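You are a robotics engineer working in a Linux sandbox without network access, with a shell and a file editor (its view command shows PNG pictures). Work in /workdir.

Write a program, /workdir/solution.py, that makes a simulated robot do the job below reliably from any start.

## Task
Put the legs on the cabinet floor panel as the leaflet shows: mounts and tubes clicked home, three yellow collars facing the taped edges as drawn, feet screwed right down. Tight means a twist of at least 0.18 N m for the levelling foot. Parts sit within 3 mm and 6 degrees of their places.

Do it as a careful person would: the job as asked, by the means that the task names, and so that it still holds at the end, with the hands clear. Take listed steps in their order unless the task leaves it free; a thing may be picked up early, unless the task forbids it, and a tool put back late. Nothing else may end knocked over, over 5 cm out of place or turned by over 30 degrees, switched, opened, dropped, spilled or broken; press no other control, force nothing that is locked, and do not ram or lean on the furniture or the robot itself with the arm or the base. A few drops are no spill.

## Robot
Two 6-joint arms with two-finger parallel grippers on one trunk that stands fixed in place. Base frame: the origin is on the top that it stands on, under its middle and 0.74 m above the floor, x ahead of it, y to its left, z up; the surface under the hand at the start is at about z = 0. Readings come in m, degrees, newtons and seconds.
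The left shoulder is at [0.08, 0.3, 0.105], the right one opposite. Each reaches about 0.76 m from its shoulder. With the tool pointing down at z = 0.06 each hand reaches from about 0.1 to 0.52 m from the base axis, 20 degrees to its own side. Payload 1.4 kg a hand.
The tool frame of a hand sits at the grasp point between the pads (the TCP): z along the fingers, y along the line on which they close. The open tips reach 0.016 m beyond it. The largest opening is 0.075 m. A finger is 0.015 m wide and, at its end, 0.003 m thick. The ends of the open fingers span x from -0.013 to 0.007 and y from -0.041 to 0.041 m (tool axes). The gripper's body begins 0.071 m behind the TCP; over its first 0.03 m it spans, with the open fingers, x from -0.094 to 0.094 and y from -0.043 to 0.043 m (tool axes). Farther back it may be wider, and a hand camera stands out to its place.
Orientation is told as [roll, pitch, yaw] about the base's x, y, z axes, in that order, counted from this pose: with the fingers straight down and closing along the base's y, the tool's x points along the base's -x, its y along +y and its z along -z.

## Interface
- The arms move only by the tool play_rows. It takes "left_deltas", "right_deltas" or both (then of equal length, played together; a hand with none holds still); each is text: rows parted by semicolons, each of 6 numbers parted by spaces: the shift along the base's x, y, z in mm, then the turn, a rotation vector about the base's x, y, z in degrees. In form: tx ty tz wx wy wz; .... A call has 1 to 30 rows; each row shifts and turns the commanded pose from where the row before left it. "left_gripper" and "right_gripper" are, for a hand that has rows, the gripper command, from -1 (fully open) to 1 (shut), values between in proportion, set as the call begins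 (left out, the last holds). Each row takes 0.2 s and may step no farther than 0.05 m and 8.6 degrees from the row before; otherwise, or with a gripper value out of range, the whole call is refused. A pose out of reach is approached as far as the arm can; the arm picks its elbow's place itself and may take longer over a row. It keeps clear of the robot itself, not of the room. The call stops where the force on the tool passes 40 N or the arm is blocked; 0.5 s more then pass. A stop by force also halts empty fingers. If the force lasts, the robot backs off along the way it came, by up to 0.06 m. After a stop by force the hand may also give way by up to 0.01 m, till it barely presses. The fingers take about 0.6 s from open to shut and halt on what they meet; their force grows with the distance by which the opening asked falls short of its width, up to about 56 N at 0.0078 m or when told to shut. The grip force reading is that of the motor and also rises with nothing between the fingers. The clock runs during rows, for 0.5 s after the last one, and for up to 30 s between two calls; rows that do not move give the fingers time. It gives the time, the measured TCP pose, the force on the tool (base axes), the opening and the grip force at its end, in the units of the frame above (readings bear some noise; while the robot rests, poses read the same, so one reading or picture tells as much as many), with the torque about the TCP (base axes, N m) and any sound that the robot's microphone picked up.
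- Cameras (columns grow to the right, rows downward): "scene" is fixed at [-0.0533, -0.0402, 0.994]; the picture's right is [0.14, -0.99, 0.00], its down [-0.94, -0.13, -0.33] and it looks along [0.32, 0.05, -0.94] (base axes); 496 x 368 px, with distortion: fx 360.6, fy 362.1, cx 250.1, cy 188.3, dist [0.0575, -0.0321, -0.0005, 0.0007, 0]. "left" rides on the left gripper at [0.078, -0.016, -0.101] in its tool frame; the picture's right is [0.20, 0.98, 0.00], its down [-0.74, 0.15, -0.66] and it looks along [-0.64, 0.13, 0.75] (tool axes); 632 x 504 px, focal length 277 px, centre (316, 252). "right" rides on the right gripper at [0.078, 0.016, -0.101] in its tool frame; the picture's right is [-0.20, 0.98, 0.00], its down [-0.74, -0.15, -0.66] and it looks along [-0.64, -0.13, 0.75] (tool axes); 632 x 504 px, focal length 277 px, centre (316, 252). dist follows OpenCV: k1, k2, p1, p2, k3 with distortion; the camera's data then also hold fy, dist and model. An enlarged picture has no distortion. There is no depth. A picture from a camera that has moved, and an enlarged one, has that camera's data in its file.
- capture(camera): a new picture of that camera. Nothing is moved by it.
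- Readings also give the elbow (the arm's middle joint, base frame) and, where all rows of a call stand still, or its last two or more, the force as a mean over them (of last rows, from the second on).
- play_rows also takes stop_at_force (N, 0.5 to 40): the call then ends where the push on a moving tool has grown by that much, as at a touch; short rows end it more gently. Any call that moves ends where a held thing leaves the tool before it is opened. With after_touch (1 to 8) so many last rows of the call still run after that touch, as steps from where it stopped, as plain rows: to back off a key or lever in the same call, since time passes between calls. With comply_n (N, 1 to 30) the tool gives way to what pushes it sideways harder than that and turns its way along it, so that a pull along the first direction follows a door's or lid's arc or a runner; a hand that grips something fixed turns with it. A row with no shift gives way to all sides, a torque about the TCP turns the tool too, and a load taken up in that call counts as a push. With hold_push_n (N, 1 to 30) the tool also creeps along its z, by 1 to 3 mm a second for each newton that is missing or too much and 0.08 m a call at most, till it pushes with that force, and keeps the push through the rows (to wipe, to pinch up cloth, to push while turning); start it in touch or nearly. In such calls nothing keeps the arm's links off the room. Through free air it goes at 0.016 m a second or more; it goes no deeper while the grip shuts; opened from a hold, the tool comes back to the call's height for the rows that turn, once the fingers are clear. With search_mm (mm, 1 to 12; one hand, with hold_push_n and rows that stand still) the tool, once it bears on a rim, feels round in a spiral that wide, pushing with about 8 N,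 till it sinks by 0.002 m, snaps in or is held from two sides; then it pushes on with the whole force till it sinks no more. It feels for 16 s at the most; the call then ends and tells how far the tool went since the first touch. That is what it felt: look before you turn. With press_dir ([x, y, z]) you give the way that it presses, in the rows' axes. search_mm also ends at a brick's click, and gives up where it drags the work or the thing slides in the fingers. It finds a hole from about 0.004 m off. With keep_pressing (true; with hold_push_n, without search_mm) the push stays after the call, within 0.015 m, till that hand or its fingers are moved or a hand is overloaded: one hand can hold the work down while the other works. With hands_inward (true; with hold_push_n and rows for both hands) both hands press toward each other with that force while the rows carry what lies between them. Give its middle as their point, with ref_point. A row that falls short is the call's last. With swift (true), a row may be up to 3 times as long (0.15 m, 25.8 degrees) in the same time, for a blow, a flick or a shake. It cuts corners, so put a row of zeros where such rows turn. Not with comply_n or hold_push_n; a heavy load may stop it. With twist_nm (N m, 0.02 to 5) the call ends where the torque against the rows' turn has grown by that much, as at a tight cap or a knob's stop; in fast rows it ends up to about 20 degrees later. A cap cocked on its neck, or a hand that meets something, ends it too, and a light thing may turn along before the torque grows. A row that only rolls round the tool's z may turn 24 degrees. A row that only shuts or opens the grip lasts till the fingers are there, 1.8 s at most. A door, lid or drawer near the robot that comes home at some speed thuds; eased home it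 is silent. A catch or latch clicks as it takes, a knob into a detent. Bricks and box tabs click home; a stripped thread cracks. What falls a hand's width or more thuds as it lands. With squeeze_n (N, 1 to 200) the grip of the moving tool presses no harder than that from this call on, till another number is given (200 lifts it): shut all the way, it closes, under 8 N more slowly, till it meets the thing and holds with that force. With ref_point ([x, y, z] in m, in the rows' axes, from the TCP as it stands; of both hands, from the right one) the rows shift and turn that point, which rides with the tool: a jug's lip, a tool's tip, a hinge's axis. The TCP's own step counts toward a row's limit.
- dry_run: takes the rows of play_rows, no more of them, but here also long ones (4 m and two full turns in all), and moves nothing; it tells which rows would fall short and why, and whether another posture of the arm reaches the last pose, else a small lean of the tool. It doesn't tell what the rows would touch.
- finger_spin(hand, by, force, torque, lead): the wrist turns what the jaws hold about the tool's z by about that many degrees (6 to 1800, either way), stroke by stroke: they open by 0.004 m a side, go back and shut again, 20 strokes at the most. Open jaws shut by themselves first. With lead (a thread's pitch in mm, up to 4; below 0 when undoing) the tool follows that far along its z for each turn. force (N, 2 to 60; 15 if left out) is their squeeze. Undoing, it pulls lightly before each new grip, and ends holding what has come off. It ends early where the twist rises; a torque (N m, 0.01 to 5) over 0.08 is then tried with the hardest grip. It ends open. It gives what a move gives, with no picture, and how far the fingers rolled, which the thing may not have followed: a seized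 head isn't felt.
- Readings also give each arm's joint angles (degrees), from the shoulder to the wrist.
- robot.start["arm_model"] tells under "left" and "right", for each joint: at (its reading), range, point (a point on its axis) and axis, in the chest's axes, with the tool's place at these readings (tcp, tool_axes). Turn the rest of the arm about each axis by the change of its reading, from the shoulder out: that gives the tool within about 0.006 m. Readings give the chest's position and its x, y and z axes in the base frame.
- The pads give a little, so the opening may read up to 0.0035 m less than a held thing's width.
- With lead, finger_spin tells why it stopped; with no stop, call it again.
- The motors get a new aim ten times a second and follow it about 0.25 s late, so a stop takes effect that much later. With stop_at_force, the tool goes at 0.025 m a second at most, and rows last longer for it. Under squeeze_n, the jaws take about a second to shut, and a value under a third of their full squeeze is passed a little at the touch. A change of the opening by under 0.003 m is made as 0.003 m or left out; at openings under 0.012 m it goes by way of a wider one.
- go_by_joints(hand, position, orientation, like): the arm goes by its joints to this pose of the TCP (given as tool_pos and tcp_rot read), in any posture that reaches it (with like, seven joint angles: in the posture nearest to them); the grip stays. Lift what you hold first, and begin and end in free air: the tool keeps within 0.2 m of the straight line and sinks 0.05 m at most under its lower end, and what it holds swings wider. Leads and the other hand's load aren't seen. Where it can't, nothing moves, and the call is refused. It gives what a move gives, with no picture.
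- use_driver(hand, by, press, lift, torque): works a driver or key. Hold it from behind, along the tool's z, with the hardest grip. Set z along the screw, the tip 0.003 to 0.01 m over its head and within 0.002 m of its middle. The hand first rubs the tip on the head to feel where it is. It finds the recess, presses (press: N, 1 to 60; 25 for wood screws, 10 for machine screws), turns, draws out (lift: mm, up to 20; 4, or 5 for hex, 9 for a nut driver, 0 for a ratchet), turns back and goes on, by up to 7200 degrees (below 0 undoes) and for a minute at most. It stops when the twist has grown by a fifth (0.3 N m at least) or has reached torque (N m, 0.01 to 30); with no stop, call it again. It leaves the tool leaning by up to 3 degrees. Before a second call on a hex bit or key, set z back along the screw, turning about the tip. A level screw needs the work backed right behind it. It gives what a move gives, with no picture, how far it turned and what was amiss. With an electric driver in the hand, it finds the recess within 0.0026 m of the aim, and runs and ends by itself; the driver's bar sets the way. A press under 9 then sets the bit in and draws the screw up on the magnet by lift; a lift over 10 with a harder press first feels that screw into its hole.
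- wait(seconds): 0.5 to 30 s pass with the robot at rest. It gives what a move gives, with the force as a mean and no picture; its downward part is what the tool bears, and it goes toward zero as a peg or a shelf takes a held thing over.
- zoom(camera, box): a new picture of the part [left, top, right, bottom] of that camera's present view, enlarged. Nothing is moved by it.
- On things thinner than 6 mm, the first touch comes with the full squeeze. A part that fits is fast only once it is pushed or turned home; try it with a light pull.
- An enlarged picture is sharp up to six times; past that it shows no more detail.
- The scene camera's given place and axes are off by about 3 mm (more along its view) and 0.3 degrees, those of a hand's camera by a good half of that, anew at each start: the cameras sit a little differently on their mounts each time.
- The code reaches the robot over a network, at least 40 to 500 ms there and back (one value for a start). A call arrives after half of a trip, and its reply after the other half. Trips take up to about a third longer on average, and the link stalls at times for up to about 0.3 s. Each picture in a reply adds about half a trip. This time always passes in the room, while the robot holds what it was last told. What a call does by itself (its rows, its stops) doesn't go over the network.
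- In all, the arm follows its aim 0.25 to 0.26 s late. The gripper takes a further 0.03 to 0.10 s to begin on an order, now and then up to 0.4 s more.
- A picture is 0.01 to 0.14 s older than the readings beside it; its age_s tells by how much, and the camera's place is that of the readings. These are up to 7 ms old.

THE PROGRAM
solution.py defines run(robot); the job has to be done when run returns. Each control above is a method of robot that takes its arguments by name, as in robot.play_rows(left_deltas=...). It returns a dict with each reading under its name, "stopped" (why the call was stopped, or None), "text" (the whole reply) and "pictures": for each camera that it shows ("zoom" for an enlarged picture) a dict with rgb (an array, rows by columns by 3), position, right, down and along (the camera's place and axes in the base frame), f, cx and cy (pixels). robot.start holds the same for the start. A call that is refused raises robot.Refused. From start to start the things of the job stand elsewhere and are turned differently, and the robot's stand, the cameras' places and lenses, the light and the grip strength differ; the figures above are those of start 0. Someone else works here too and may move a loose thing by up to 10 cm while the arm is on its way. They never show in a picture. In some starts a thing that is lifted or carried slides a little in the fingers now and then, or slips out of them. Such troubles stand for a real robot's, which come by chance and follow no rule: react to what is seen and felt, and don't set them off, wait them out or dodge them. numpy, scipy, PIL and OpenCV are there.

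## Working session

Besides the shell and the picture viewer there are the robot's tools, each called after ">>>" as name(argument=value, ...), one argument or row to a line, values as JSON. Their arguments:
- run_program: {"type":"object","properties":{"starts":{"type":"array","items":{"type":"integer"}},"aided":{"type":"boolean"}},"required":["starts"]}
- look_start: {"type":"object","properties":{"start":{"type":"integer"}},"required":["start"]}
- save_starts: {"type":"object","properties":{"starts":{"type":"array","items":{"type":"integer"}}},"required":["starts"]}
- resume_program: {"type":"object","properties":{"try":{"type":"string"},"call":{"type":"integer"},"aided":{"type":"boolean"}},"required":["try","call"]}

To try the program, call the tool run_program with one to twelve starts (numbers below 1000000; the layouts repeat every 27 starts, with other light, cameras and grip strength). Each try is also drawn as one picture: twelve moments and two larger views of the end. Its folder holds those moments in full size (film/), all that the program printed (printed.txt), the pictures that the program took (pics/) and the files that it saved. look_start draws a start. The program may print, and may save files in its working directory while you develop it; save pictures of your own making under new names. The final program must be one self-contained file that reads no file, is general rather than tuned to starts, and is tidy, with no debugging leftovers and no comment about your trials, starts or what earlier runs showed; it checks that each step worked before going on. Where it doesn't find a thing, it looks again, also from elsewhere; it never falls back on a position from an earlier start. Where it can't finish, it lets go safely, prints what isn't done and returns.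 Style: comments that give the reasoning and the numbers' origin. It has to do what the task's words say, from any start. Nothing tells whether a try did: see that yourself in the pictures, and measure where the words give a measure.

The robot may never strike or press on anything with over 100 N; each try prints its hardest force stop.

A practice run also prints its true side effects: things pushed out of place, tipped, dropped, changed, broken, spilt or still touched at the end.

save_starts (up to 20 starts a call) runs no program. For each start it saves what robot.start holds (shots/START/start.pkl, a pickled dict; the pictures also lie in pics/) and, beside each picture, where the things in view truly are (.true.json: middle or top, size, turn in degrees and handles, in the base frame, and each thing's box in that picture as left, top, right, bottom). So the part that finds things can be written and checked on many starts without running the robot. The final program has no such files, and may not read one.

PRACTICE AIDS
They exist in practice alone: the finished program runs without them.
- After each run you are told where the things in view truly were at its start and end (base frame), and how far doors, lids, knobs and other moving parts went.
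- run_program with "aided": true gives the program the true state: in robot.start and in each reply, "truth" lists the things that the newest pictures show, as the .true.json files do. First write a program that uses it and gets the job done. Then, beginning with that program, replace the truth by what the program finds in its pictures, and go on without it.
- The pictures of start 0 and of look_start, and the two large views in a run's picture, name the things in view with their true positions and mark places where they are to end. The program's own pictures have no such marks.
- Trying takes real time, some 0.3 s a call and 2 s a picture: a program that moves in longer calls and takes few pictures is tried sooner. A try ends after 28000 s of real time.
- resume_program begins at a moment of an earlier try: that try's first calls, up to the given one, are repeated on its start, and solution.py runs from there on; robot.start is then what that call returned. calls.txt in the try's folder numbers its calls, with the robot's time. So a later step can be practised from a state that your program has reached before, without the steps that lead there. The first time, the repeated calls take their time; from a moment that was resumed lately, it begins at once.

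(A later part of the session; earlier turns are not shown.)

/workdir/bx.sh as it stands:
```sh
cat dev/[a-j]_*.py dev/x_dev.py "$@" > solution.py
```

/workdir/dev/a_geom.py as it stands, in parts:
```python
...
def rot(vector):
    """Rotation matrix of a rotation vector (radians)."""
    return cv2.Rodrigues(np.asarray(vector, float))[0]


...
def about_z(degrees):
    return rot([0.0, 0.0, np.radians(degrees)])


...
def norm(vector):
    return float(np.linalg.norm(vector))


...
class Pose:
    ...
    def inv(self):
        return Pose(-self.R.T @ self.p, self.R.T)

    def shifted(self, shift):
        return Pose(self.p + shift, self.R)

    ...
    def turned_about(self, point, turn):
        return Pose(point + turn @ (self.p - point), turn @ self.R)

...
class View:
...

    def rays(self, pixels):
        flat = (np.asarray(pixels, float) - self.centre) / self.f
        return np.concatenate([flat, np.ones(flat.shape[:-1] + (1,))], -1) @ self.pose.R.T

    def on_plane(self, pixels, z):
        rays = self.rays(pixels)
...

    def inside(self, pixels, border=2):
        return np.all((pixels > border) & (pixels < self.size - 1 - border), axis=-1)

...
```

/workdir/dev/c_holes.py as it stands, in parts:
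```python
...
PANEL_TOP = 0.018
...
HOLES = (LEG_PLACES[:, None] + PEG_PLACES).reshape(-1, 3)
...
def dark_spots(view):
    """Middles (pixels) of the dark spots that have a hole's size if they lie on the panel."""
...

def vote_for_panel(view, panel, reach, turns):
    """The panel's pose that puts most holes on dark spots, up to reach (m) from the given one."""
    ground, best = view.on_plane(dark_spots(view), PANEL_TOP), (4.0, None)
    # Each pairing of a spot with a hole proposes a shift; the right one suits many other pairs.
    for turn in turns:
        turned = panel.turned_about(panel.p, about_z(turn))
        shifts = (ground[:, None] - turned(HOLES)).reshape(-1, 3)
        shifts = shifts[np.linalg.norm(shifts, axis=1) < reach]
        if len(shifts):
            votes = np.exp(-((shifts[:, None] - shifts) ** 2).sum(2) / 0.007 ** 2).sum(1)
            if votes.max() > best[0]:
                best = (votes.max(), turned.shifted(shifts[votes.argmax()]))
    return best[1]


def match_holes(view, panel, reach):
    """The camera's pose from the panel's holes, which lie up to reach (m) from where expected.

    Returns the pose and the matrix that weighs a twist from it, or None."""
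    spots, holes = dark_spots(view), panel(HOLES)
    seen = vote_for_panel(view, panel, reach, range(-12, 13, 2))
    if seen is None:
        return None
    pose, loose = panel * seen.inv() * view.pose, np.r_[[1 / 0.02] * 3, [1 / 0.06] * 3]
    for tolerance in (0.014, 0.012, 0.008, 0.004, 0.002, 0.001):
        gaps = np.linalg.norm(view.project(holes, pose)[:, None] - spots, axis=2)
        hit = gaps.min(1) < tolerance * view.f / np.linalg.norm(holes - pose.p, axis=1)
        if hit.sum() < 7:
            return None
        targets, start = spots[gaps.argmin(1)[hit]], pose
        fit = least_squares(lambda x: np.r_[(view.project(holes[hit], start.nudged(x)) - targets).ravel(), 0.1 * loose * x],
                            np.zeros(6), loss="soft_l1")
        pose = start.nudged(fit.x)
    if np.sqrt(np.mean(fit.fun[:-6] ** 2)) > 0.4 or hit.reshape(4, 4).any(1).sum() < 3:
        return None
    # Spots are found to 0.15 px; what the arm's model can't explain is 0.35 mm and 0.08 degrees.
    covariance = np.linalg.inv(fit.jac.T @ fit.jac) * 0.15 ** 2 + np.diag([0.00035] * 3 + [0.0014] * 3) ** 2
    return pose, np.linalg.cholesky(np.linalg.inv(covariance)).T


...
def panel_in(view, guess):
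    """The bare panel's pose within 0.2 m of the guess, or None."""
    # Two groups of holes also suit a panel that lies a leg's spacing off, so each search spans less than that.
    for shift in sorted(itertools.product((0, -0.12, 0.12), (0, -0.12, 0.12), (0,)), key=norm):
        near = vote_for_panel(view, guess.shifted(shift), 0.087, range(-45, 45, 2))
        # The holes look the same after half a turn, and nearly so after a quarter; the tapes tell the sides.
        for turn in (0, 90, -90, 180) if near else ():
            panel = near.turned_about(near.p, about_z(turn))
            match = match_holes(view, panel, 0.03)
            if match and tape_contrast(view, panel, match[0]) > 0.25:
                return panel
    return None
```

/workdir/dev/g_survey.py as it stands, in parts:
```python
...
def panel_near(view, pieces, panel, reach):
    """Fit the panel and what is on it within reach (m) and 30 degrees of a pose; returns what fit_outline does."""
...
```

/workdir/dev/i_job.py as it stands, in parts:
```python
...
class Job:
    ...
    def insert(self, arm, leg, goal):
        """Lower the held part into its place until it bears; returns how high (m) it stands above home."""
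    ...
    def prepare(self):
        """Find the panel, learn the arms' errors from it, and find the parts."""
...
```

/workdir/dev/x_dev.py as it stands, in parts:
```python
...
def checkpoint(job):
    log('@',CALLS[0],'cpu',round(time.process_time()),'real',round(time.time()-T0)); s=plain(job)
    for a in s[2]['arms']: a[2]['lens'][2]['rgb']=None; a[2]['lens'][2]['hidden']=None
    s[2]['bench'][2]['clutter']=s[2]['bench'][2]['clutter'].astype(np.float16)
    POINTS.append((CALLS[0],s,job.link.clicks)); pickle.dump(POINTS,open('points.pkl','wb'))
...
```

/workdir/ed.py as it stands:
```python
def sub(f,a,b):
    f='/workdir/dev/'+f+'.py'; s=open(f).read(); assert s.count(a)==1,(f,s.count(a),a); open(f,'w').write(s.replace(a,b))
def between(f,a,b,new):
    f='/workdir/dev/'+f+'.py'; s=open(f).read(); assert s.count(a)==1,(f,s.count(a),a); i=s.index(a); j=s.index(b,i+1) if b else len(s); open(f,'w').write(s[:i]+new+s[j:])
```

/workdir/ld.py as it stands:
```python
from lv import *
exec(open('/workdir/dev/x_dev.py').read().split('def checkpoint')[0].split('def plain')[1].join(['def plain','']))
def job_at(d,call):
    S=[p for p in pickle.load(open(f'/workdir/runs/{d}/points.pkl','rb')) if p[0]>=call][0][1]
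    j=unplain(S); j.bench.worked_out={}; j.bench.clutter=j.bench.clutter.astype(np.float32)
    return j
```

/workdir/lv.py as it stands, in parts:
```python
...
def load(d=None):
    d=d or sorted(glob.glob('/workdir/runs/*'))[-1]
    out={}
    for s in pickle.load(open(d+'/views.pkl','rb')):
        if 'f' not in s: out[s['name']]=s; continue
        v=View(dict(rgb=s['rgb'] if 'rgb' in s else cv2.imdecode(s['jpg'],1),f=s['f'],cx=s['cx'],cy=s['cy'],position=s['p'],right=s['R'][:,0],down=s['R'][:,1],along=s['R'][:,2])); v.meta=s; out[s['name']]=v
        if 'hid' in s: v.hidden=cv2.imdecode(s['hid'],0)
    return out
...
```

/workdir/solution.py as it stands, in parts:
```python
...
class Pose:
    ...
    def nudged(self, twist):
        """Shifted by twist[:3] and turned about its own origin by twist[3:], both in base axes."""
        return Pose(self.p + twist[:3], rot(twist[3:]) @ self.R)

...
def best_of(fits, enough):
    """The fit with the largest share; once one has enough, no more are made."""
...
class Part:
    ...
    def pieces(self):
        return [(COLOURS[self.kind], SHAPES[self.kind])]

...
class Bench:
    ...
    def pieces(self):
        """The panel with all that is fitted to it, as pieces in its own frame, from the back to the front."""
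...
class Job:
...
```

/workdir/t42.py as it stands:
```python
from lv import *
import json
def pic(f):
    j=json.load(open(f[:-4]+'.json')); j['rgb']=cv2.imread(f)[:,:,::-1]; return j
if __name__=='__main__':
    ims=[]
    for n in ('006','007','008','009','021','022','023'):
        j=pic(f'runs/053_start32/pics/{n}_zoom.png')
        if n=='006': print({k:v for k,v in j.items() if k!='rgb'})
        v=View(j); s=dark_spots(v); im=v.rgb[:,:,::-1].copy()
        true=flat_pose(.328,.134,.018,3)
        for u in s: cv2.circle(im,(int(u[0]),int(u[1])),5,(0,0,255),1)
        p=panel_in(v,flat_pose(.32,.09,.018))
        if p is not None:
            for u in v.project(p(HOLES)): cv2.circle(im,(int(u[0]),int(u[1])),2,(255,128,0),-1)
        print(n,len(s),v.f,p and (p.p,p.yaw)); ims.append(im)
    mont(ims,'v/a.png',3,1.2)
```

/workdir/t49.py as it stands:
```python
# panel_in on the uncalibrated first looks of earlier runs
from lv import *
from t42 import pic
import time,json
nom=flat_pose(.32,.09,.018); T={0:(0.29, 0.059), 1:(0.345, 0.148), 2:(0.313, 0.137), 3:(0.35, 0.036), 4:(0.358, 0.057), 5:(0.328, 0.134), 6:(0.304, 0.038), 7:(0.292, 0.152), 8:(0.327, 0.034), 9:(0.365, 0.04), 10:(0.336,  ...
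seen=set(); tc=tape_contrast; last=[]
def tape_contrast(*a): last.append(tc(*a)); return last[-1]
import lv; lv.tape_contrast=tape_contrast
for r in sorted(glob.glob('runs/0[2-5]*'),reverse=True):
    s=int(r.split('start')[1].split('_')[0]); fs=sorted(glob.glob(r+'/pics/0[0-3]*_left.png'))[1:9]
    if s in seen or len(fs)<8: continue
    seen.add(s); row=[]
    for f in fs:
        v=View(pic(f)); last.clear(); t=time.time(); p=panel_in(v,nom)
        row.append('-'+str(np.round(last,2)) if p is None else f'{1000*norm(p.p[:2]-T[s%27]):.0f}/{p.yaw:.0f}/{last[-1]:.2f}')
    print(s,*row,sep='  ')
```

```bash
cd /workdir && grep -n "on_plane\|\.rays(" dev/[a-j]_*.py && cat > /tmp/e2.py <<'E'
import sys; sys.path.insert(0,'/workdir')
from ed import *
between('a_geom','''    def rays(self''','''    def inside(self''','''    def rays(self, pixels):
        flat = (np.asarray(pixels, float) - self.centre) / self.f
        return np.concatenate([flat, np.ones(flat.shape[:-1] + (1,))], -1) @ self.pose.R.T

''')
between('c_holes','def vote_for_panel(','''    for tolerance in (0.014''','''def vote_for_panel(view, panel, reach, turns):
    """The poses of the panel and the camera that put most holes on dark spots, or None twice.

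    The panel lies up to reach (m) from the given pose; the camera may be tipped by up to 6 degrees."""
    rays, best = view.rays(dark_spots(view)), (4.0, None, None)
    for tip in itertools.product((0, -0.07, 0.07), (0, -0.07, 0.07), (0,)):
        camera, ahead = view.pose.turned_about(view.pose.p, rot(tip)), rays @ rot(tip).T
        ground = camera.p + ahead * (PANEL_TOP - camera.p[2]) / np.minimum(ahead[:, 2:], -1e-3)
        # Each pairing of a spot with a hole proposes a shift; the right one suits many other pairs.
        for turn in turns:
            turned = panel.turned_about(panel.p, about_z(turn))
            shifts = (ground[:, None] - turned(HOLES)).reshape(-1, 3)
            shifts = shifts[np.linalg.norm(shifts, axis=1) < reach]
            votes = np.exp(-((shifts[:, None] - shifts) ** 2).sum(2) / 0.007 ** 2).sum(1)
            if votes.max(initial=0) > best[0]:
                best = (votes.max(), turned.shifted(shifts[votes.argmax()]), camera)
    return best[1:]


def match_holes(view, panel, reach):
    """The camera's pose from the panel's holes, which lie up to reach (m) from where expected.

    Returns the pose and the matrix that weighs a twist from it, or None."""
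    spots, holes = dark_spots(view), panel(HOLES)
    seen, camera = vote_for_panel(view, panel, reach, range(-12, 13, 2))
    if seen is None:
        return None
    pose, loose = panel * seen.inv() * camera, np.r_[[1 / 0.02] * 3, [1 / 0.06] * 3]
''')
sub('c_holes','''        near = vote_for_panel(view, guess.shifted(shift), 0.087, range(-45, 45, 2))''','''        near, _ = vote_for_panel(view, guess.shifted(shift), 0.087, range(-45, 45, 3))''')
E
python3 /tmp/e2.py; time python3 t49.py
```

```text
dev/a_geom.py:126:    def on_plane(self, pixels, z):
dev/a_geom.py:127:        rays = self.rays(pixels)
dev/c_holes.py:21:    rays = view.rays(middles)
dev/c_holes.py:31:    ground, best = view.on_plane(dark_spots(view), PANEL_TOP), (4.0, None)
46  19/6/0.65  12/3/0.60  15/3/0.63  22/6/0.65  23/3/0.71  32/6/0.66  11/3/0.59  19/6/0.66
41  19/-3/0.74  15/-3/0.70  26/-6/0.74  -[]  17/-3/0.86  23/-3/0.83  17/-3/0.65  21/0/0.82
40  28/3/0.61  9/0/0.63  13/3/0.63  32/3/0.65  26/3/0.68  31/3/0.65  10/3/0.63  29/3/0.64
39  11/-3/0.80  9/-3/0.73  14/-3/0.73  -[]  12/0/0.79  9/0/0.79  8/-3/0.55  22/3/0.81
36  17/6/0.88  7/9/0.80  2/9/0.77  -[]  19/6/0.91  8/9/0.82  20/9/0.74  11/6/0.92
35  9/-3/0.75  19/0/0.62  19/-3/0.67  22/0/0.85  17/-3/0.94  23/0/0.89  3/-3/0.67  11/-3/0.81
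34  3/-3/0.71  3/-3/0.68  5/-3/0.67  -[]  5/-3/0.76  9/-3/0.72  11/-3/0.63  3/-3/0.71
30  6/3/0.79  22/3/0.74  20/6/0.74  -[]  22/0/0.83  6/3/0.77  8/3/0.67  7/6/0.81
29  5/6/0.85  1/6/0.70  2/6/0.72  -[]  4/6/0.92  1/6/0.87  4/6/0.74  33/12/0.91
28  27/6/0.78  15/0/0.67  -[]  -[]  26/0/0.82  18/3/0.77  4/3/0.56  24/6/0.78
27  8/-3/0.73  4/-3/0.62  6/-3/0.65  -[]  8/-3/0.78  9/-3/0.78  9/-3/0.66  7/-3/0.74
9  18/6/0.73  8/9/0.63  1/9/0.67  -[]  19/6/0.89  8/9/0.85  19/9/0.70  12/6/0.79
7  7/-3/0.98  8/-3/0.83  9/-3/0.81  -[]  3/-3/0.93  9/-3/0.96  13/-3/0.75  8/-3/1.00
5  26/-3/0.72  19/0/0.63  7/0/0.64  -[]  2/0/0.84  34/3/0.75  11/0/0.61  8/3/0.78
3  1/3/0.89  25/3/0.68  18/3/0.71  -[]  22/0/0.89  4/3/0.84  4/3/0.69  3/6/0.88
2  2/6/0.71  4/6/0.61  4/6/0.62  -[]  8/6/0.78  3/6/0.72  3/6/0.56  3/6/0.72
18  17/-12/0.72  15/-9/0.68  13/-12/0.71  -[]  12/-9/0.77  10/-9/0.74  10/-9/0.59  15/-12/0.72
6  9/0/0.91  4/0/0.80  13/-3/0.83  -[]  18/-3/0.92  20/-3/0.84  6/0/0.74  11/0/0.93
4  19/0/0.75  18/-3/0.64  26/3/0.65  -[-0.  0. -0.  0.]  12/-3/0.79  9/-3/0.75  13/-3/0.62  7/-3/0.74
19  24/6/0.66  15/3/0.59  12/3/0.64  27/6/0.72  27/3/0.81  19/3/0.72  8/3/0.61  23/6/0.69
17  8/-6/0.71  22/-3/0.66  15/-3/0.72  -[]  15/-3/0.76  17/-3/0.71  10/-3/0.64  10/-6/0.71
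16  8/-6/0.69  7/-6/0.67  10/-6/0.70  -[ 0.   -0.01  0.   -0.01]  19/-9/0.78  7/-6/0.69  8/-6/0.64  6/-6/0.76
15  20/9/0.82  11/12/0.75  18/12/0.74  -[]  5/12/0.87  12/12/0.83  17/12/0.62  14/9/0.85
11  14/0/0.85  9/0/0.67  14/0/0.71  -[]  15/-3/0.85  10/0/0.85  10/0/0.65  13/0/0.87
10  27/-3/0.78  9/-6/0.76  21/-9/0.79  -[]  22/-6/0.88  27/-3/0.81  22/-3/0.72  26/-3/0.92
8  11/-3/0.71  17/0/0.66  19/-3/0.68  -[]  22/0/0.76  22/0/0.76  20/0/0.63  12/-3/0.75
14  11/-6/0.88  16/-3/0.76  24/-6/0.79  -[]  29/0/0.93  24/-3/0.90  3/-3/0.75  23/0/0.93
13  25/3/0.70  10/0/0.73  11/3/0.75  30/3/0.78  24/3/0.84  29/3/0.77  21/3/0.71  27/3/0.76
12  5/0/0.74  7/-3/0.69  12/-3/0.70  -[]  12/0/0.80  6/0/0.74  4/-3/0.56  26/3/0.74
1  20/3/0.74  14/0/0.54  -[]  -[]  20/0/0.77  14/3/0.76  18/3/0.56  23/6/0.76
real	0m34.042s
user	0m32.397s
sys	0m1.849s
```

```bash
cd /workdir && sh bx.sh && python3 -c "
import ast;ast.parse(open('solution.py').read());print('ok')" && sed -n 28,175p dev/i_job.py; rm -f log.txt; cat > t50.py <<'E'
# panel_near on hand pictures of the bare panel, from wrong guesses
from ld import *
import time
rng=np.random.default_rng(0)
for d in ('053_start28','053_start40','053_start36','053_start41'):
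    try: V=load('runs/'+d); job=job_at(d,20)
    except Exception as e: print(d,e); continue
    b=job.bench; names=[n for n in V if 'survey' in n][:16]
    for n in (names[0],names[8]):
        v=V[n]; row=[]
        for k in range(6):
            a=rng.uniform(0,6.28); r=[0,.01,.03,.06,.08,.1][k]; g=b.panel.nudged(np.r_[r*np.cos(a),r*np.sin(a),0,0,0,np.radians(rng.uniform(-20,20))*(k>0)])
            t=time.process_time(); pose,share,_=best_of((panel_near(v,b.pieces(),g,reach) for reach in (.006,.12)),.7)
            row.append(f'{1000*norm((pose.p-b.panel.p)[:2]):.1f}/{share:.2f}/{time.process_time()-t:.1f}s')
        print(d,n,*row)
E
python3 t50.py
```

```text
ok
        self.link = Link(robot)
        self.arms = [Arm(self.link, side, robot.start) for side in ("left", "right")]
        self.bench = Bench(flat_pose(0.32, 0.09, PANEL_TOP))    # where the search for the panel begins
        self.bench.clutter += TALLEST
        self.turned = [0.0] * 4    # the degrees by which each foot has been screwed in
        self.tight, self.aligned = set(), set()    # legs whose foot is tight, whose collar was seen to be right
        self.prepared, self.last_leg = False, 0
        self.stance = None    # (arm's side, tool pose) that is being gone for
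        self.repeats = 0      # how often the present step has met with its last trouble
        self.doubts = set()

    # Getting about

    def way(self, arm, goal, gap):
        points, lowest = hand_points(arm, max(arm.gap, gap or 0)), 0.17    # an empty hand passes over everything
        if arm.part:
            points, lowest = np.vstack([points, arm.hold(np.vstack(SHAPES[arm.part.kind])[::3])]), min(arm.pose.p[2], goal.p[2])
        return self.bench.route(arm, goal, points, self.bench.posts(arm.part), lowest)

    def travel(self, arm, goal, gap=None):
        """Go up, across and down to a pose; the fingers take the gap on the way across."""
        route = self.way(arm, goal, gap)
        if route is None:
            raise Trouble("there is no clear way")
        rise, across, fall = route
        arm.follow(rise)
        arm.follow(across, gap)
        if fall:
            arm.settle(arm.kin.true_pose(across[-1]), 0.004)
            arm.follow(fall)

    def park(self, arm):
        pose = tool_pose(PARKED * [1, arm.outward, 1], 8 * arm.outward, 22)
        if norm(arm.pose.p - pose.p) > 0.04:
            self.travel(arm, pose)

    def take_turn(self, arm):
        for other in self.arms:
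            if other is not arm:
                self.park(other)

    def gets_to(self, arm, pose, rise):
        """Make room for an arm and ask the robot whether it can take a stance; if not, plans leave that out."""
        self.take_turn(arm)
        if arm.would_reach(pose, rise):
            return True
        self.bench.setbacks.append((arm.side, pose, 30.0))
        return False

    # Looking

    def visit(self, stations, most):
        """Take an empty hand to one (arm, pose) after another, leaving out those that it can't get to; yields the arm."""
        for arm, pose in itertools.islice(((arm, pose) for arm, pose in stations if not arm.part and self.way(arm, pose, FULL_GAP)), most):
            self.take_turn(arm)
            self.travel(arm, pose, FULL_GAP)
            yield arm

    def over_panel(self, arm, back, aside, height, turn, lean):
        middle = self.bench.panel.p
        azimuth, farther = arm.azimuth(middle), 0.6 * max(norm((middle - arm.kin.base)[:2]) - 0.42, 0)
        return tool_pose(middle + about_z(azimuth) @ [-back - farther, aside, height - PANEL_TOP], azimuth + turn, lean)

    def look(self, arm, points=None):
        view = arm.look(points)
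        view.hidden |= cover(view, [solid for other in self.arms if other is not arm for solid in other.links()], 3)
        return view

    def find_panel(self):
        """Find the bare panel, to some 0.02 m while the arms' errors are unknown."""
        for arm in self.visit([(arm, self.over_panel(arm, *look)) for arm in self.arms for look in PANEL_LOOKS], 12):
            view = self.look(arm)
            panel = panel_in(view, self.bench.panel)
            save('find', view)
            if panel is not None:
                log('   found', 1000 * panel.p, round(panel.yaw, 1))
                self.bench.panel = panel
                return
        raise Trouble("the panel isn't to be seen")

    def find_panel_again(self):
        """Look for the panel, with all that is fitted to it, up to 0.12 m from where it was."""
        bench = self.bench
        for arm in self.visit([(arm, self.over_panel(arm, *look)) for look in PANEL_LOOKS for arm in self.arms], 4):
            view = self.look(arm)
            pose, share, _ = best_of((panel_near(view, bench.pieces(), bench.panel, reach) for reach in (0.006, 0.12)), 0.7)
            log('   panel again', pose.p * 1000, round(pose.yaw, 1), round(share, 2))
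            save('again', view, fits=[(solids, pose) for _, solids in bench.pieces()])
            if share > 0.55:
                bench.panel = flat_pose(*pose.p[:2], PANEL_TOP, pose.yaw)
                return

    def calibrate(self, arm):
        """Learn an arm's errors from pictures of the panel's holes; returns those pictures.

        The left arm comes first and fixes the frame that all else is measured in."""
        bench, taken, shots = self.bench, [], []

        def add_shot(view, q, direction, reach):
            view.pose = arm.kin.correction(q, direction) * view.given * arm.kin.camera_seat()
            match = match_holes(view, bench.panel, reach)
            if match:
                shots.append((q, direction, view.given, *match))

        self.take_turn(arm)
        for look in PANEL_LOOKS:
            posture = arm.within_reach(self.over_panel(arm, *look))
            if posture is None:
                continue
            arm.follow(arm.between(arm.posture(), posture))
            taken.append((self.look(arm), arm.q, arm.direction))
            add_shot(*taken[-1], 0.06)
            if len(shots) == 1:
                arm.kin.calibrate(shots)
                arm.note(arm.reply)
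        # With the errors roughly known, the holes are found in the pictures that failed at first.
        for _ in range(2):
            if shots:
                misfits = arm.kin.calibrate(shots)
            if arm.side == "left":
                panel = arm.kin.anchor() * bench.panel
                bench.panel = flat_pose(*panel.p[:2], PANEL_TOP, panel.yaw)
            shots.clear()
            for shot in taken:
                add_shot(*shot, 0.03)
        arm.note(arm.reply)
        if len(shots) < 4:
            raise Trouble(f"the {arm.side} camera doesn't make out the holes")
        log('cal', arm.side, misfits, arm.kin.errors[22:25] * 1000, 'panel', 1000 * bench.panel.p, round(bench.panel.yaw, 2), 'stand', 1000 * arm.kin.errors[16:19], np.degrees(arm.kin.errors[19:22]))
        save('shots' + arm.side, None, shots=[(q, d, g.p, g.R, s.p, s.R, w) for q, d, g, s, w in shots])
        return [view for view, _, _ in taken]

    def survey(self, views=()):
        """Find the loose parts and map what else is on the table."""
        bench, views, known = self.bench, list(views), self.bench.loose if self.prepared else None
        wanted, fitted = [kind for kind in HANDLING for _ in bench.open_legs(kind)], solids_of(bench.fitted_parts())
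        for least, looks in SURVEY_ROUNDS:
            for arm in self.arms:
                self.take_turn(arm)
                for azimuth, distance, turn in looks:
                    point = arm.kin.base * [1, 1, 0] + about_z(azimuth * arm.outward) @ [distance, 0, 0.19]
                    self.travel(arm, tool_pose(point, (azimuth + turn) * arm.outward, 0), FULL_GAP)
                    views.append(self.look(arm))
            bench.edge = max(bench.edge, table_edge(views))
            bench.loose = loose_parts(views, wanted, bench.panel, fitted, known, least)
            log('survey', len(bench.loose), len(wanted), bench.edge, [(p.kind[0], *np.round(p.pose.p * 1000).astype(int).tolist(), *([p.lie, round(p.ground().yaw)] * p.fallen)) for p in bench.loose])
            if len(bench.loose) == len(wanted):
                break
053_start28 68survey0 1.3/0.79/0.0s 1.4/0.80/0.0s 1.4/0.80/0.3s 1.4/0.81/0.3s 1.4/0.81/0.3s 1.4/0.80/0.3s
053_start28 68survey8 1.6/0.84/0.0s 1.6/0.83/0.0s 1.6/0.83/0.3s 1.6/0.83/0.3s 1.6/0.83/0.3s 1.6/0.84/0.3s
053_start40 68survey0 1.7/0.75/0.0s 1.7/0.77/0.0s 1.7/0.77/0.3s 1.7/0.74/0.3s 1.7/0.76/0.3s 1.7/0.75/0.3s
053_start40 68survey8 0.7/0.96/0.0s 0.7/0.96/0.0s 0.7/0.96/0.3s 0.7/0.96/0.3s 0.7/0.96/0.3s 0.7/0.95/0.3s
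053_start36 68survey0 0.5/0.93/0.0s 0.5/0.93/0.0s 0.5/0.93/0.3s 0.5/0.93/0.3s 0.5/0.94/0.3s 0.5/0.93/0.3s
053_start36 68survey8 0.9/0.79/0.0s 0.9/0.80/0.0s 0.9/0.80/0.3s 0.9/0.79/0.3s 0.9/0.80/0.3s 0.9/0.78/0.3s
053_start41 [Errno 2] No such file or directory: 'runs/053_start41/views.pkl'
```

```bash
cd /workdir && cat > dev/e16.py <<'E'
def only_prepare(self):
    self.prepare(); checkpoint(self)
Job.work=only_prepare
E
sh bx.sh dev/e16.py
```

```text
(no output)
```

>>> run_program(
  starts=[32,40,72,99],
)

```text
start 32: the program ran to its end; ended at 128 s after 68 calls; force stops 0; side effects: none; picture: runs/056_start32/film.png
truly, at the start (base frame, m): cabinet floor panel middle [0.328, 0.134, 0.009], turned -87.0 degrees; plinth collar middle [0.396, 0.338, 0.012], turned -83.0 degrees; plinth collar middle [0.404, 0.451, 0.012], turned -116.0 degrees; plinth collar middle [0.486, 0.338, 0.012], turned -31.0 degrees; leg mount middle [0.179, 0.347, 0.018], turned -104.0 degrees; leg tube middle [0.389, -0.049, 0.052], turned -94.0 degrees; levelling foot middle [0.13, -0.02, 0.021], turned -111.0 degrees; leg mount middle [0.229, 0.444, 0.018], turned -99.0 degrees; leg tube middle [0.389, -0.128, 0.052], turned -87.0 degrees; levelling foot middle [0.209, -0.168, 0.021], turned -94.0 degrees; leg mount middle [0.287, 0.355, 0.018], turned -100.0 degrees; leg tube middle [0.459, -0.062, 0.052], turned -90.0 degrees; levelling foot middle [0.291, -0.055, 0.021], turned -86.0 degrees; leg mount middle [0.321, 0.448, 0.018], turned -88.0 degrees; leg tube middle [0.454, -0.126, 0.052], turned -102.0 degrees; levelling foot middle [0.288, -0.137, 0.021], turned -83.0 degrees
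truly, at the end (base frame, m): cabinet floor panel middle [0.328, 0.134, 0.009], turned -87.0 degrees; plinth collar middle [0.396, 0.338, 0.012], turned -83.0 degrees; plinth collar middle [0.404, 0.451, 0.012], turned -116.0 degrees; plinth collar middle [0.486, 0.338, 0.012], turned -31.0 degrees; leg mount middle [0.179, 0.347, 0.018], turned -104.0 degrees; leg tube middle [0.389, -0.049, 0.052], turned -94.0 degrees; levelling foot middle [0.13, -0.02, 0.021], turned -111.0 degrees; leg mount middle [0.229, 0.444, 0.018], turned -99.0 degrees; leg tube middle [0.389, -0.128, 0.052], turned -87.0 degrees; levelling foot middle [0.209, -0.168, 0.021], turned -94.0 degrees; leg mount middle [0.287, 0.355, 0.018], turned -100.0 degrees; leg tube middle [0.459, -0.062, 0.052], turned -90.0 degrees; levelling foot middle [0.291, -0.055, 0.021], turned -86.0 degrees; leg mount middle [0.321, 0.448, 0.018], turned -88.0 degrees; leg tube middle [0.454, -0.126, 0.052], turned -102.0 degrees; levelling foot middle [0.288, -0.137, 0.021], turned -83.0 degrees
Not done: a collar isn't fitted; a foot isn't fitted; a mount isn't fitted; a tube isn't fitted.

start 40: the program ran to its end; ended at 126 s after 68 calls; force stops 0; side effects: none; picture: runs/056_start40/film.png
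truly, at the start (base frame, m): cabinet floor panel middle [0.282, 0.062, 0.009], turned -90.0 degrees; plinth collar middle [0.469, 0.144, 0.012], turned -69.0 degrees; plinth collar middle [0.462, 0.335, 0.012], turned -71.0 degrees; plinth collar middle [0.56, 0.249, 0.012], turned 16.0 degrees; leg mount middle [0.094, 0.154, 0.018], turned -75.0 degrees; leg tube middle [0.381, -0.147, 0.052], turned -71.0 degrees; levelling foot middle [0.138, -0.14, 0.021], turned -78.0 degrees; leg mount middle [0.155, 0.301, 0.018], turned -87.0 degrees; leg tube middle [0.39, -0.258, 0.052], turned -92.0 degrees; levelling foot middle [0.228, -0.228, 0.021], turned -59.0 degrees; leg mount middle [0.3, 0.251, 0.018], turned -91.0 degrees; leg tube middle [0.459, -0.143, 0.052], turned -62.0 degrees; levelling foot middle [0.308, -0.134, 0.021], turned -87.0 degrees; leg mount middle [0.261, 0.346, 0.018], turned -101.0 degrees; leg tube middle [0.498, -0.215, 0.052], turned -74.0 degrees; levelling foot middle [0.311, -0.241, 0.021], turned -86.0 degrees
truly, at the end (base frame, m): cabinet floor panel middle [0.282, 0.062, 0.009], turned -90.0 degrees; plinth collar middle [0.469, 0.144, 0.012], turned -69.0 degrees; plinth collar middle [0.462, 0.335, 0.012], turned -71.0 degrees; plinth collar middle [0.56, 0.249, 0.012], turned 16.0 degrees; leg mount middle [0.094, 0.154, 0.018], turned -75.0 degrees; leg tube middle [0.381, -0.147, 0.052], turned -71.0 degrees; levelling foot middle [0.138, -0.14, 0.021], turned -78.0 degrees; leg mount middle [0.155, 0.301, 0.018], turned -87.0 degrees; leg tube middle [0.39, -0.258, 0.052], turned -92.0 degrees; levelling foot middle [0.228, -0.228, 0.021], turned -59.0 degrees; leg mount middle [0.3, 0.251, 0.018], turned -91.0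 degrees; leg tube middle [0.459, -0.143, 0.052], turned -62.0 degrees; levelling foot middle [0.308, -0.134, 0.021], turned -87.0 degrees; leg mount middle [0.261, 0.346, 0.018], turned -101.0 degrees; leg tube middle [0.498, -0.215, 0.052], turned -74.0 degrees; levelling foot middle [0.311, -0.241, 0.021], turned -86.0 degrees
Not done: a collar isn't fitted; a foot isn't fitted; a mount isn't fitted; a tube isn't fitted.

start 72: the program ran to its end; ended at 116 s after 68 calls; force stops 0; side effects: none; picture: runs/056_start72/film.png
truly, at the start (base frame, m): cabinet floor panel middle [0.307, 0.043, 0.009], turned -97.0 degrees; plinth collar middle [0.403, 0.231, 0.012], turned -80.0 degrees; plinth collar middle [0.366, 0.325, 0.012], turned -83.0 degrees; plinth collar middle [0.45, 0.317, 0.012], turned -17.0 degrees; leg mount middle [0.105, 0.137, 0.018], turned -116.0 degrees; leg tube middle [0.38, -0.151, 0.052], turned -81.0 degrees; levelling foot middle [0.21, -0.155, 0.021], turned -85.0 degrees; leg mount middle [0.183, 0.342, 0.018], turned -63.0 degrees; leg tube middle [0.375, -0.215, 0.052], turned -90.0 degrees; levelling foot middle [0.216, -0.232, 0.021], turned -91.0 degrees; leg mount middle [0.32, 0.238, 0.018], turned -84.0 degrees; leg tube middle [0.447, -0.15, 0.052], turned -107.0 degrees; levelling foot middle [0.296, -0.153, 0.021], turned -90.0 degrees; leg tube middle [0.446, -0.282, 0.052], turned -94.0 degrees; levelling foot middle [0.309, -0.231, 0.021], turned -94.0 degrees; purple oven breaker middle [0.345, -0.316, 0.037], turned -90.0 degrees
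truly, at the end (base frame, m): cabinet floor panel middle [0.307, 0.043, 0.009], turned -97.0 degrees; plinth collar middle [0.403, 0.231, 0.012], turned -80.0 degrees; plinth collar middle [0.366, 0.325, 0.012], turned -83.0 degrees; plinth collar middle [0.45, 0.317, 0.012], turned -17.0 degrees; leg mount middle [0.105, 0.137, 0.018], turned -116.0 degrees; leg tube middle [0.38, -0.151, 0.052], turned -81.0 degrees; levelling foot middle [0.21, -0.155, 0.021], turned -85.0 degrees; leg mount middle [0.183, 0.342, 0.018], turned -63.0 degrees; leg tube middle [0.375, -0.215, 0.052], turned -90.0 degrees; levelling foot middle [0.216, -0.232, 0.021], turned -91.0 degrees; leg mount middle [0.32, 0.238, 0.018], turned -84.0 degrees; leg tube middle [0.447, -0.15, 0.052], turned -107.0 degrees; levelling foot middle [0.296, -0.153, 0.021], turned -90.0 degrees; leg mount middle [0.224, 0.245, 0.018], turned -89.0 degrees; leg tube middle [0.446, -0.282, 0.052], turned -94.0 degrees; levelling foot middle [0.309, -0.231, 0.021], turned -94.0 degrees
Not done: a collar isn't fitted; a foot isn't fitted; a mount isn't fitted; a tube isn't fitted.

start 99: the program ran to its end; ended at 122 s after 68 calls; force stops 0; side effects: none; picture: runs/056_start99/film.png
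truly, at the start (base frame, m): cabinet floor panel middle [0.307, 0.043, 0.009], turned -97.0 degrees; plinth collar middle [0.403, 0.231, 0.012], turned -80.0 degrees; plinth collar middle [0.366, 0.325, 0.012], turned -83.0 degrees; plinth collar middle [0.45, 0.317, 0.012], turned -17.0 degrees; leg tube middle [0.38, -0.151, 0.052], turned -81.0 degrees; levelling foot middle [0.21, -0.155, 0.021], turned -85.0 degrees; leg mount middle [0.183, 0.342, 0.018], turned -63.0 degrees; leg tube middle [0.375, -0.215, 0.052], turned -90.0 degrees; levelling foot middle [0.216, -0.232, 0.021], turned -91.0 degrees; leg mount middle [0.32, 0.238, 0.018], turned -84.0 degrees; leg tube middle [0.447, -0.15, 0.052], turned -107.0 degrees; levelling foot middle [0.296, -0.153, 0.021], turned -90.0 degrees; leg mount middle [0.224, 0.245, 0.018], turned -89.0 degrees; leg tube middle [0.446, -0.282, 0.052], turned -94.0 degrees; levelling foot middle [0.309, -0.231, 0.021], turned -94.0 degrees; purple oven breaker middle [0.345, -0.316, 0.037], turned -90.0 degrees
truly, at the end (base frame, m): cabinet floor panel middle [0.307, 0.043, 0.009], turned -97.0 degrees; plinth collar middle [0.403, 0.231, 0.012], turned -80.0 degrees; plinth collar middle [0.366, 0.325, 0.012], turned -83.0 degrees; plinth collar middle [0.45, 0.317, 0.012], turned -17.0 degrees; leg mount middle [0.105, 0.137, 0.018], turned -116.0 degrees; leg tube middle [0.38, -0.151, 0.052], turned -81.0 degrees; levelling foot middle [0.21, -0.155, 0.021], turned -85.0 degrees; leg mount middle [0.183, 0.342, 0.018], turned -63.0 degrees; leg tube middle [0.375, -0.215, 0.052], turned -90.0 degrees; levelling foot middle [0.216, -0.232, 0.021], turned -91.0 degrees; leg mount middle [0.32, 0.238, 0.018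], turned -84.0 degrees; leg tube middle [0.447, -0.15, 0.052], turned -107.0 degrees; levelling foot middle [0.296, -0.153, 0.021], turned -90.0 degrees; leg mount middle [0.224, 0.245, 0.018], turned -89.0 degrees; leg tube middle [0.446, -0.282, 0.052], turned -94.0 degrees; levelling foot middle [0.309, -0.231, 0.021], turned -94.0 degrees
Not done: a collar isn't fitted; a foot isn't fitted; a mount isn't fitted; a tube isn't fitted.
```

```bash
cd /workdir; ls -d runs/05[3-9]*; for r in runs/056_*; do echo == $r; grep -v rival $r/log.txt | cut -c1-420; done
```

```text
runs/053_start27
runs/053_start28
runs/053_start29
runs/053_start30
runs/053_start32
runs/053_start34
runs/053_start35
runs/053_start36
runs/053_start39
runs/053_start40
runs/053_start41
runs/053_start46
runs/056_start32
runs/056_start40
runs/056_start72
runs/056_start99
== runs/056_start32
   found [320.43 121.32  18.  ] 0.0
cal left [0.57 0.82 0.66 0.41 0.64 0.61 0.52] [-1.46  0.62 -1.19] panel [328.92 134.9   18.  ] 2.22 stand [14.17  7.89 -3.23] [ 0.39 -1.39  0.  ]
cal right [0.39 0.77 0.34 0.42 0.66 0.72 1.24 0.68] [ 0.48  1.26 -0.42] panel [328.92 134.9   18.  ] 2.22 stand [-20.18   2.63  -1.07] [-0.   -0.65 -0.76]
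   panel again [329.65 135.79  18.49] 2.2 0.97
survey 15 15 0.512 [('c', 491, 344, 0), ('c', 404, 339, 1), ('c', 415, 449, -1), ('m', 181, 351, 0), ('m', 232, 447, 0), ('m', 289, 357, -1), ('t', 385, -48, 0), ('f', 128, -18, 0), ('f', 203, -166, -1), ('f', 289, -54, -1), ('m', 325, 451, -2), ('t', 387, -128, -1), ('f', 285, -136, -1), ('t', 454, -62, 1), ('t', 451, -125, -2)]
@ 65 cpu 11 real 151
end 68 cpu 11 real 162
== runs/056_start40
   found [286.74  52.85  18.  ] 0.0
cal left [0.97 0.57 0.51 0.66 0.37 0.97 0.72 0.77] [ 0.62  1.7  -1.59] panel [285.08  60.8   18.  ] 0.58 stand [23.32 -4.66 -4.97] [ 0.18 -0.88  0.  ]
cal right [0.53 0.42 0.32 0.39 0.51 0.56 0.3 ] [2.03 2.98 1.27] panel [285.08  60.8   18.  ] 0.58 stand [ 7.86 -3.52 -2.1 ] [-0.14 -0.63  0.35]
   panel again [284.97  60.7   18.59] 0.4 0.91
survey 15 15 0.408 [('c', 478, 145, 0), ('c', 470, 337, 1), ('m', 155, 299, 0), ('m', 301, 251, -1), ('m', 96, 152, 0), ('m', 261, 345, 1), ('t', 394, -259, -1), ('f', 141, -142, 0), ('c', 560, 256, -1), ('t', 385, -148, 1), ('f', 312, -134, -1), ('f', 232, -229, -1), ('f', 316, -242, 0), ('t', 462, -143, 0), ('t', 505, -215, -2)]
@ 65 cpu 11 real 150
end 68 cpu 11 real 161
== runs/056_start72
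   found [311.92  38.71  18.  ] -9.0
cal left [0.5  0.37 0.63 0.3  0.64 1.   0.45] [-0.76  1.14 -3.49] panel [308.    43.54  18.  ] -6.91 stand [ 4.98  4.78 -0.6 ] [ 0.32 -0.87  0.  ]
cal right [0.59 0.41 0.24 0.43 0.45 1.13 0.83 0.7 ] [ 0.68 -0.56  0.8 ] panel [308.    43.54  18.  ] -6.91 stand [-5.38  0.03 -1.72] [-0.41 -1.21 -0.06]
   panel again [309.5   43.65  18.14] -6.8 0.98
survey 15 15 0.412 [('c', 374, 327, 0), ('c', 411, 233, 0), ('c', 454, 324, 0), ('m', 321, 240, 0), ('m', 105, 139, 0), ('m', 184, 344, 0), ('m', 224, 247, 0), ('t', 380, -151, 0), ('t', 375, -215, -1), ('t', 445, -150, 0), ('f', 210, -154, 0), ('f', 296, -153, -1), ('t', 446, -282, -1), ('f', 309, -230, -1), ('f', 215, -231, 0)]
@ 65 cpu 10 real 144
end 68 cpu 10 real 153
== runs/056_start99
   found [313.83  37.3   18.  ] -9.0
cal left [0.52 0.41 0.55 0.38 0.54 0.68 0.53] [-0.76 -0.62 -5.49] panel [307.72  43.37  18.  ] -6.81 stand [ 5.11  5.2  -1.12] [ 0.21 -1.19  0.  ]
cal right [0.28 0.44 0.37 0.39 0.59 0.54 0.47 0.51] [ 0.1   3.45 -0.92] panel [307.72  43.37  18.  ] -6.81 stand [-6.56 -0.67 -0.32] [-0.21 -1.29 -0.1 ]
   panel again [308.69  43.56  17.53] -6.8 1.0
survey 15 15 0.412 [('c', 411, 233, -1), ('c', 374, 326, 0), ('c', 454, 324, -1), ('m', 320, 239, 0), ('m', 105, 138, 0), ('m', 224, 246, 0), ('m', 184, 344, -1), ('t', 380, -151, 0), ('t', 375, -215, -1), ('t', 446, -151, -1), ('f', 210, -155, -1), ('f', 295, -153, -1), ('t', 446, -282, -1), ('f', 309, -231, -1), ('f', 215, -232, -1)]
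@ 65 cpu 10 real 145
end 68 cpu 10 real 155
```

```bash
cd /workdir && sh bx.sh && cp -r dev old/dev_2050 && tail -3 solution.py | cut -c1-100; du -sh runs; df -h /workdir | tail -1; free -m
```

```text
    except Exception: log(traceback.format_exc())
    finally: pickle.dump(SAVED,open('views.pkl','wb')); log('end',CALLS[0],'cpu',round(time.process_
def resumed(job): job.work(); job.finish()
12G	runs
/dev/vda        252G   15G   67G  18% /
               total        used        free      shared  buff/cache   available
Mem:            3984         354        3655          13         196        3630
Swap:              0           0           0
```

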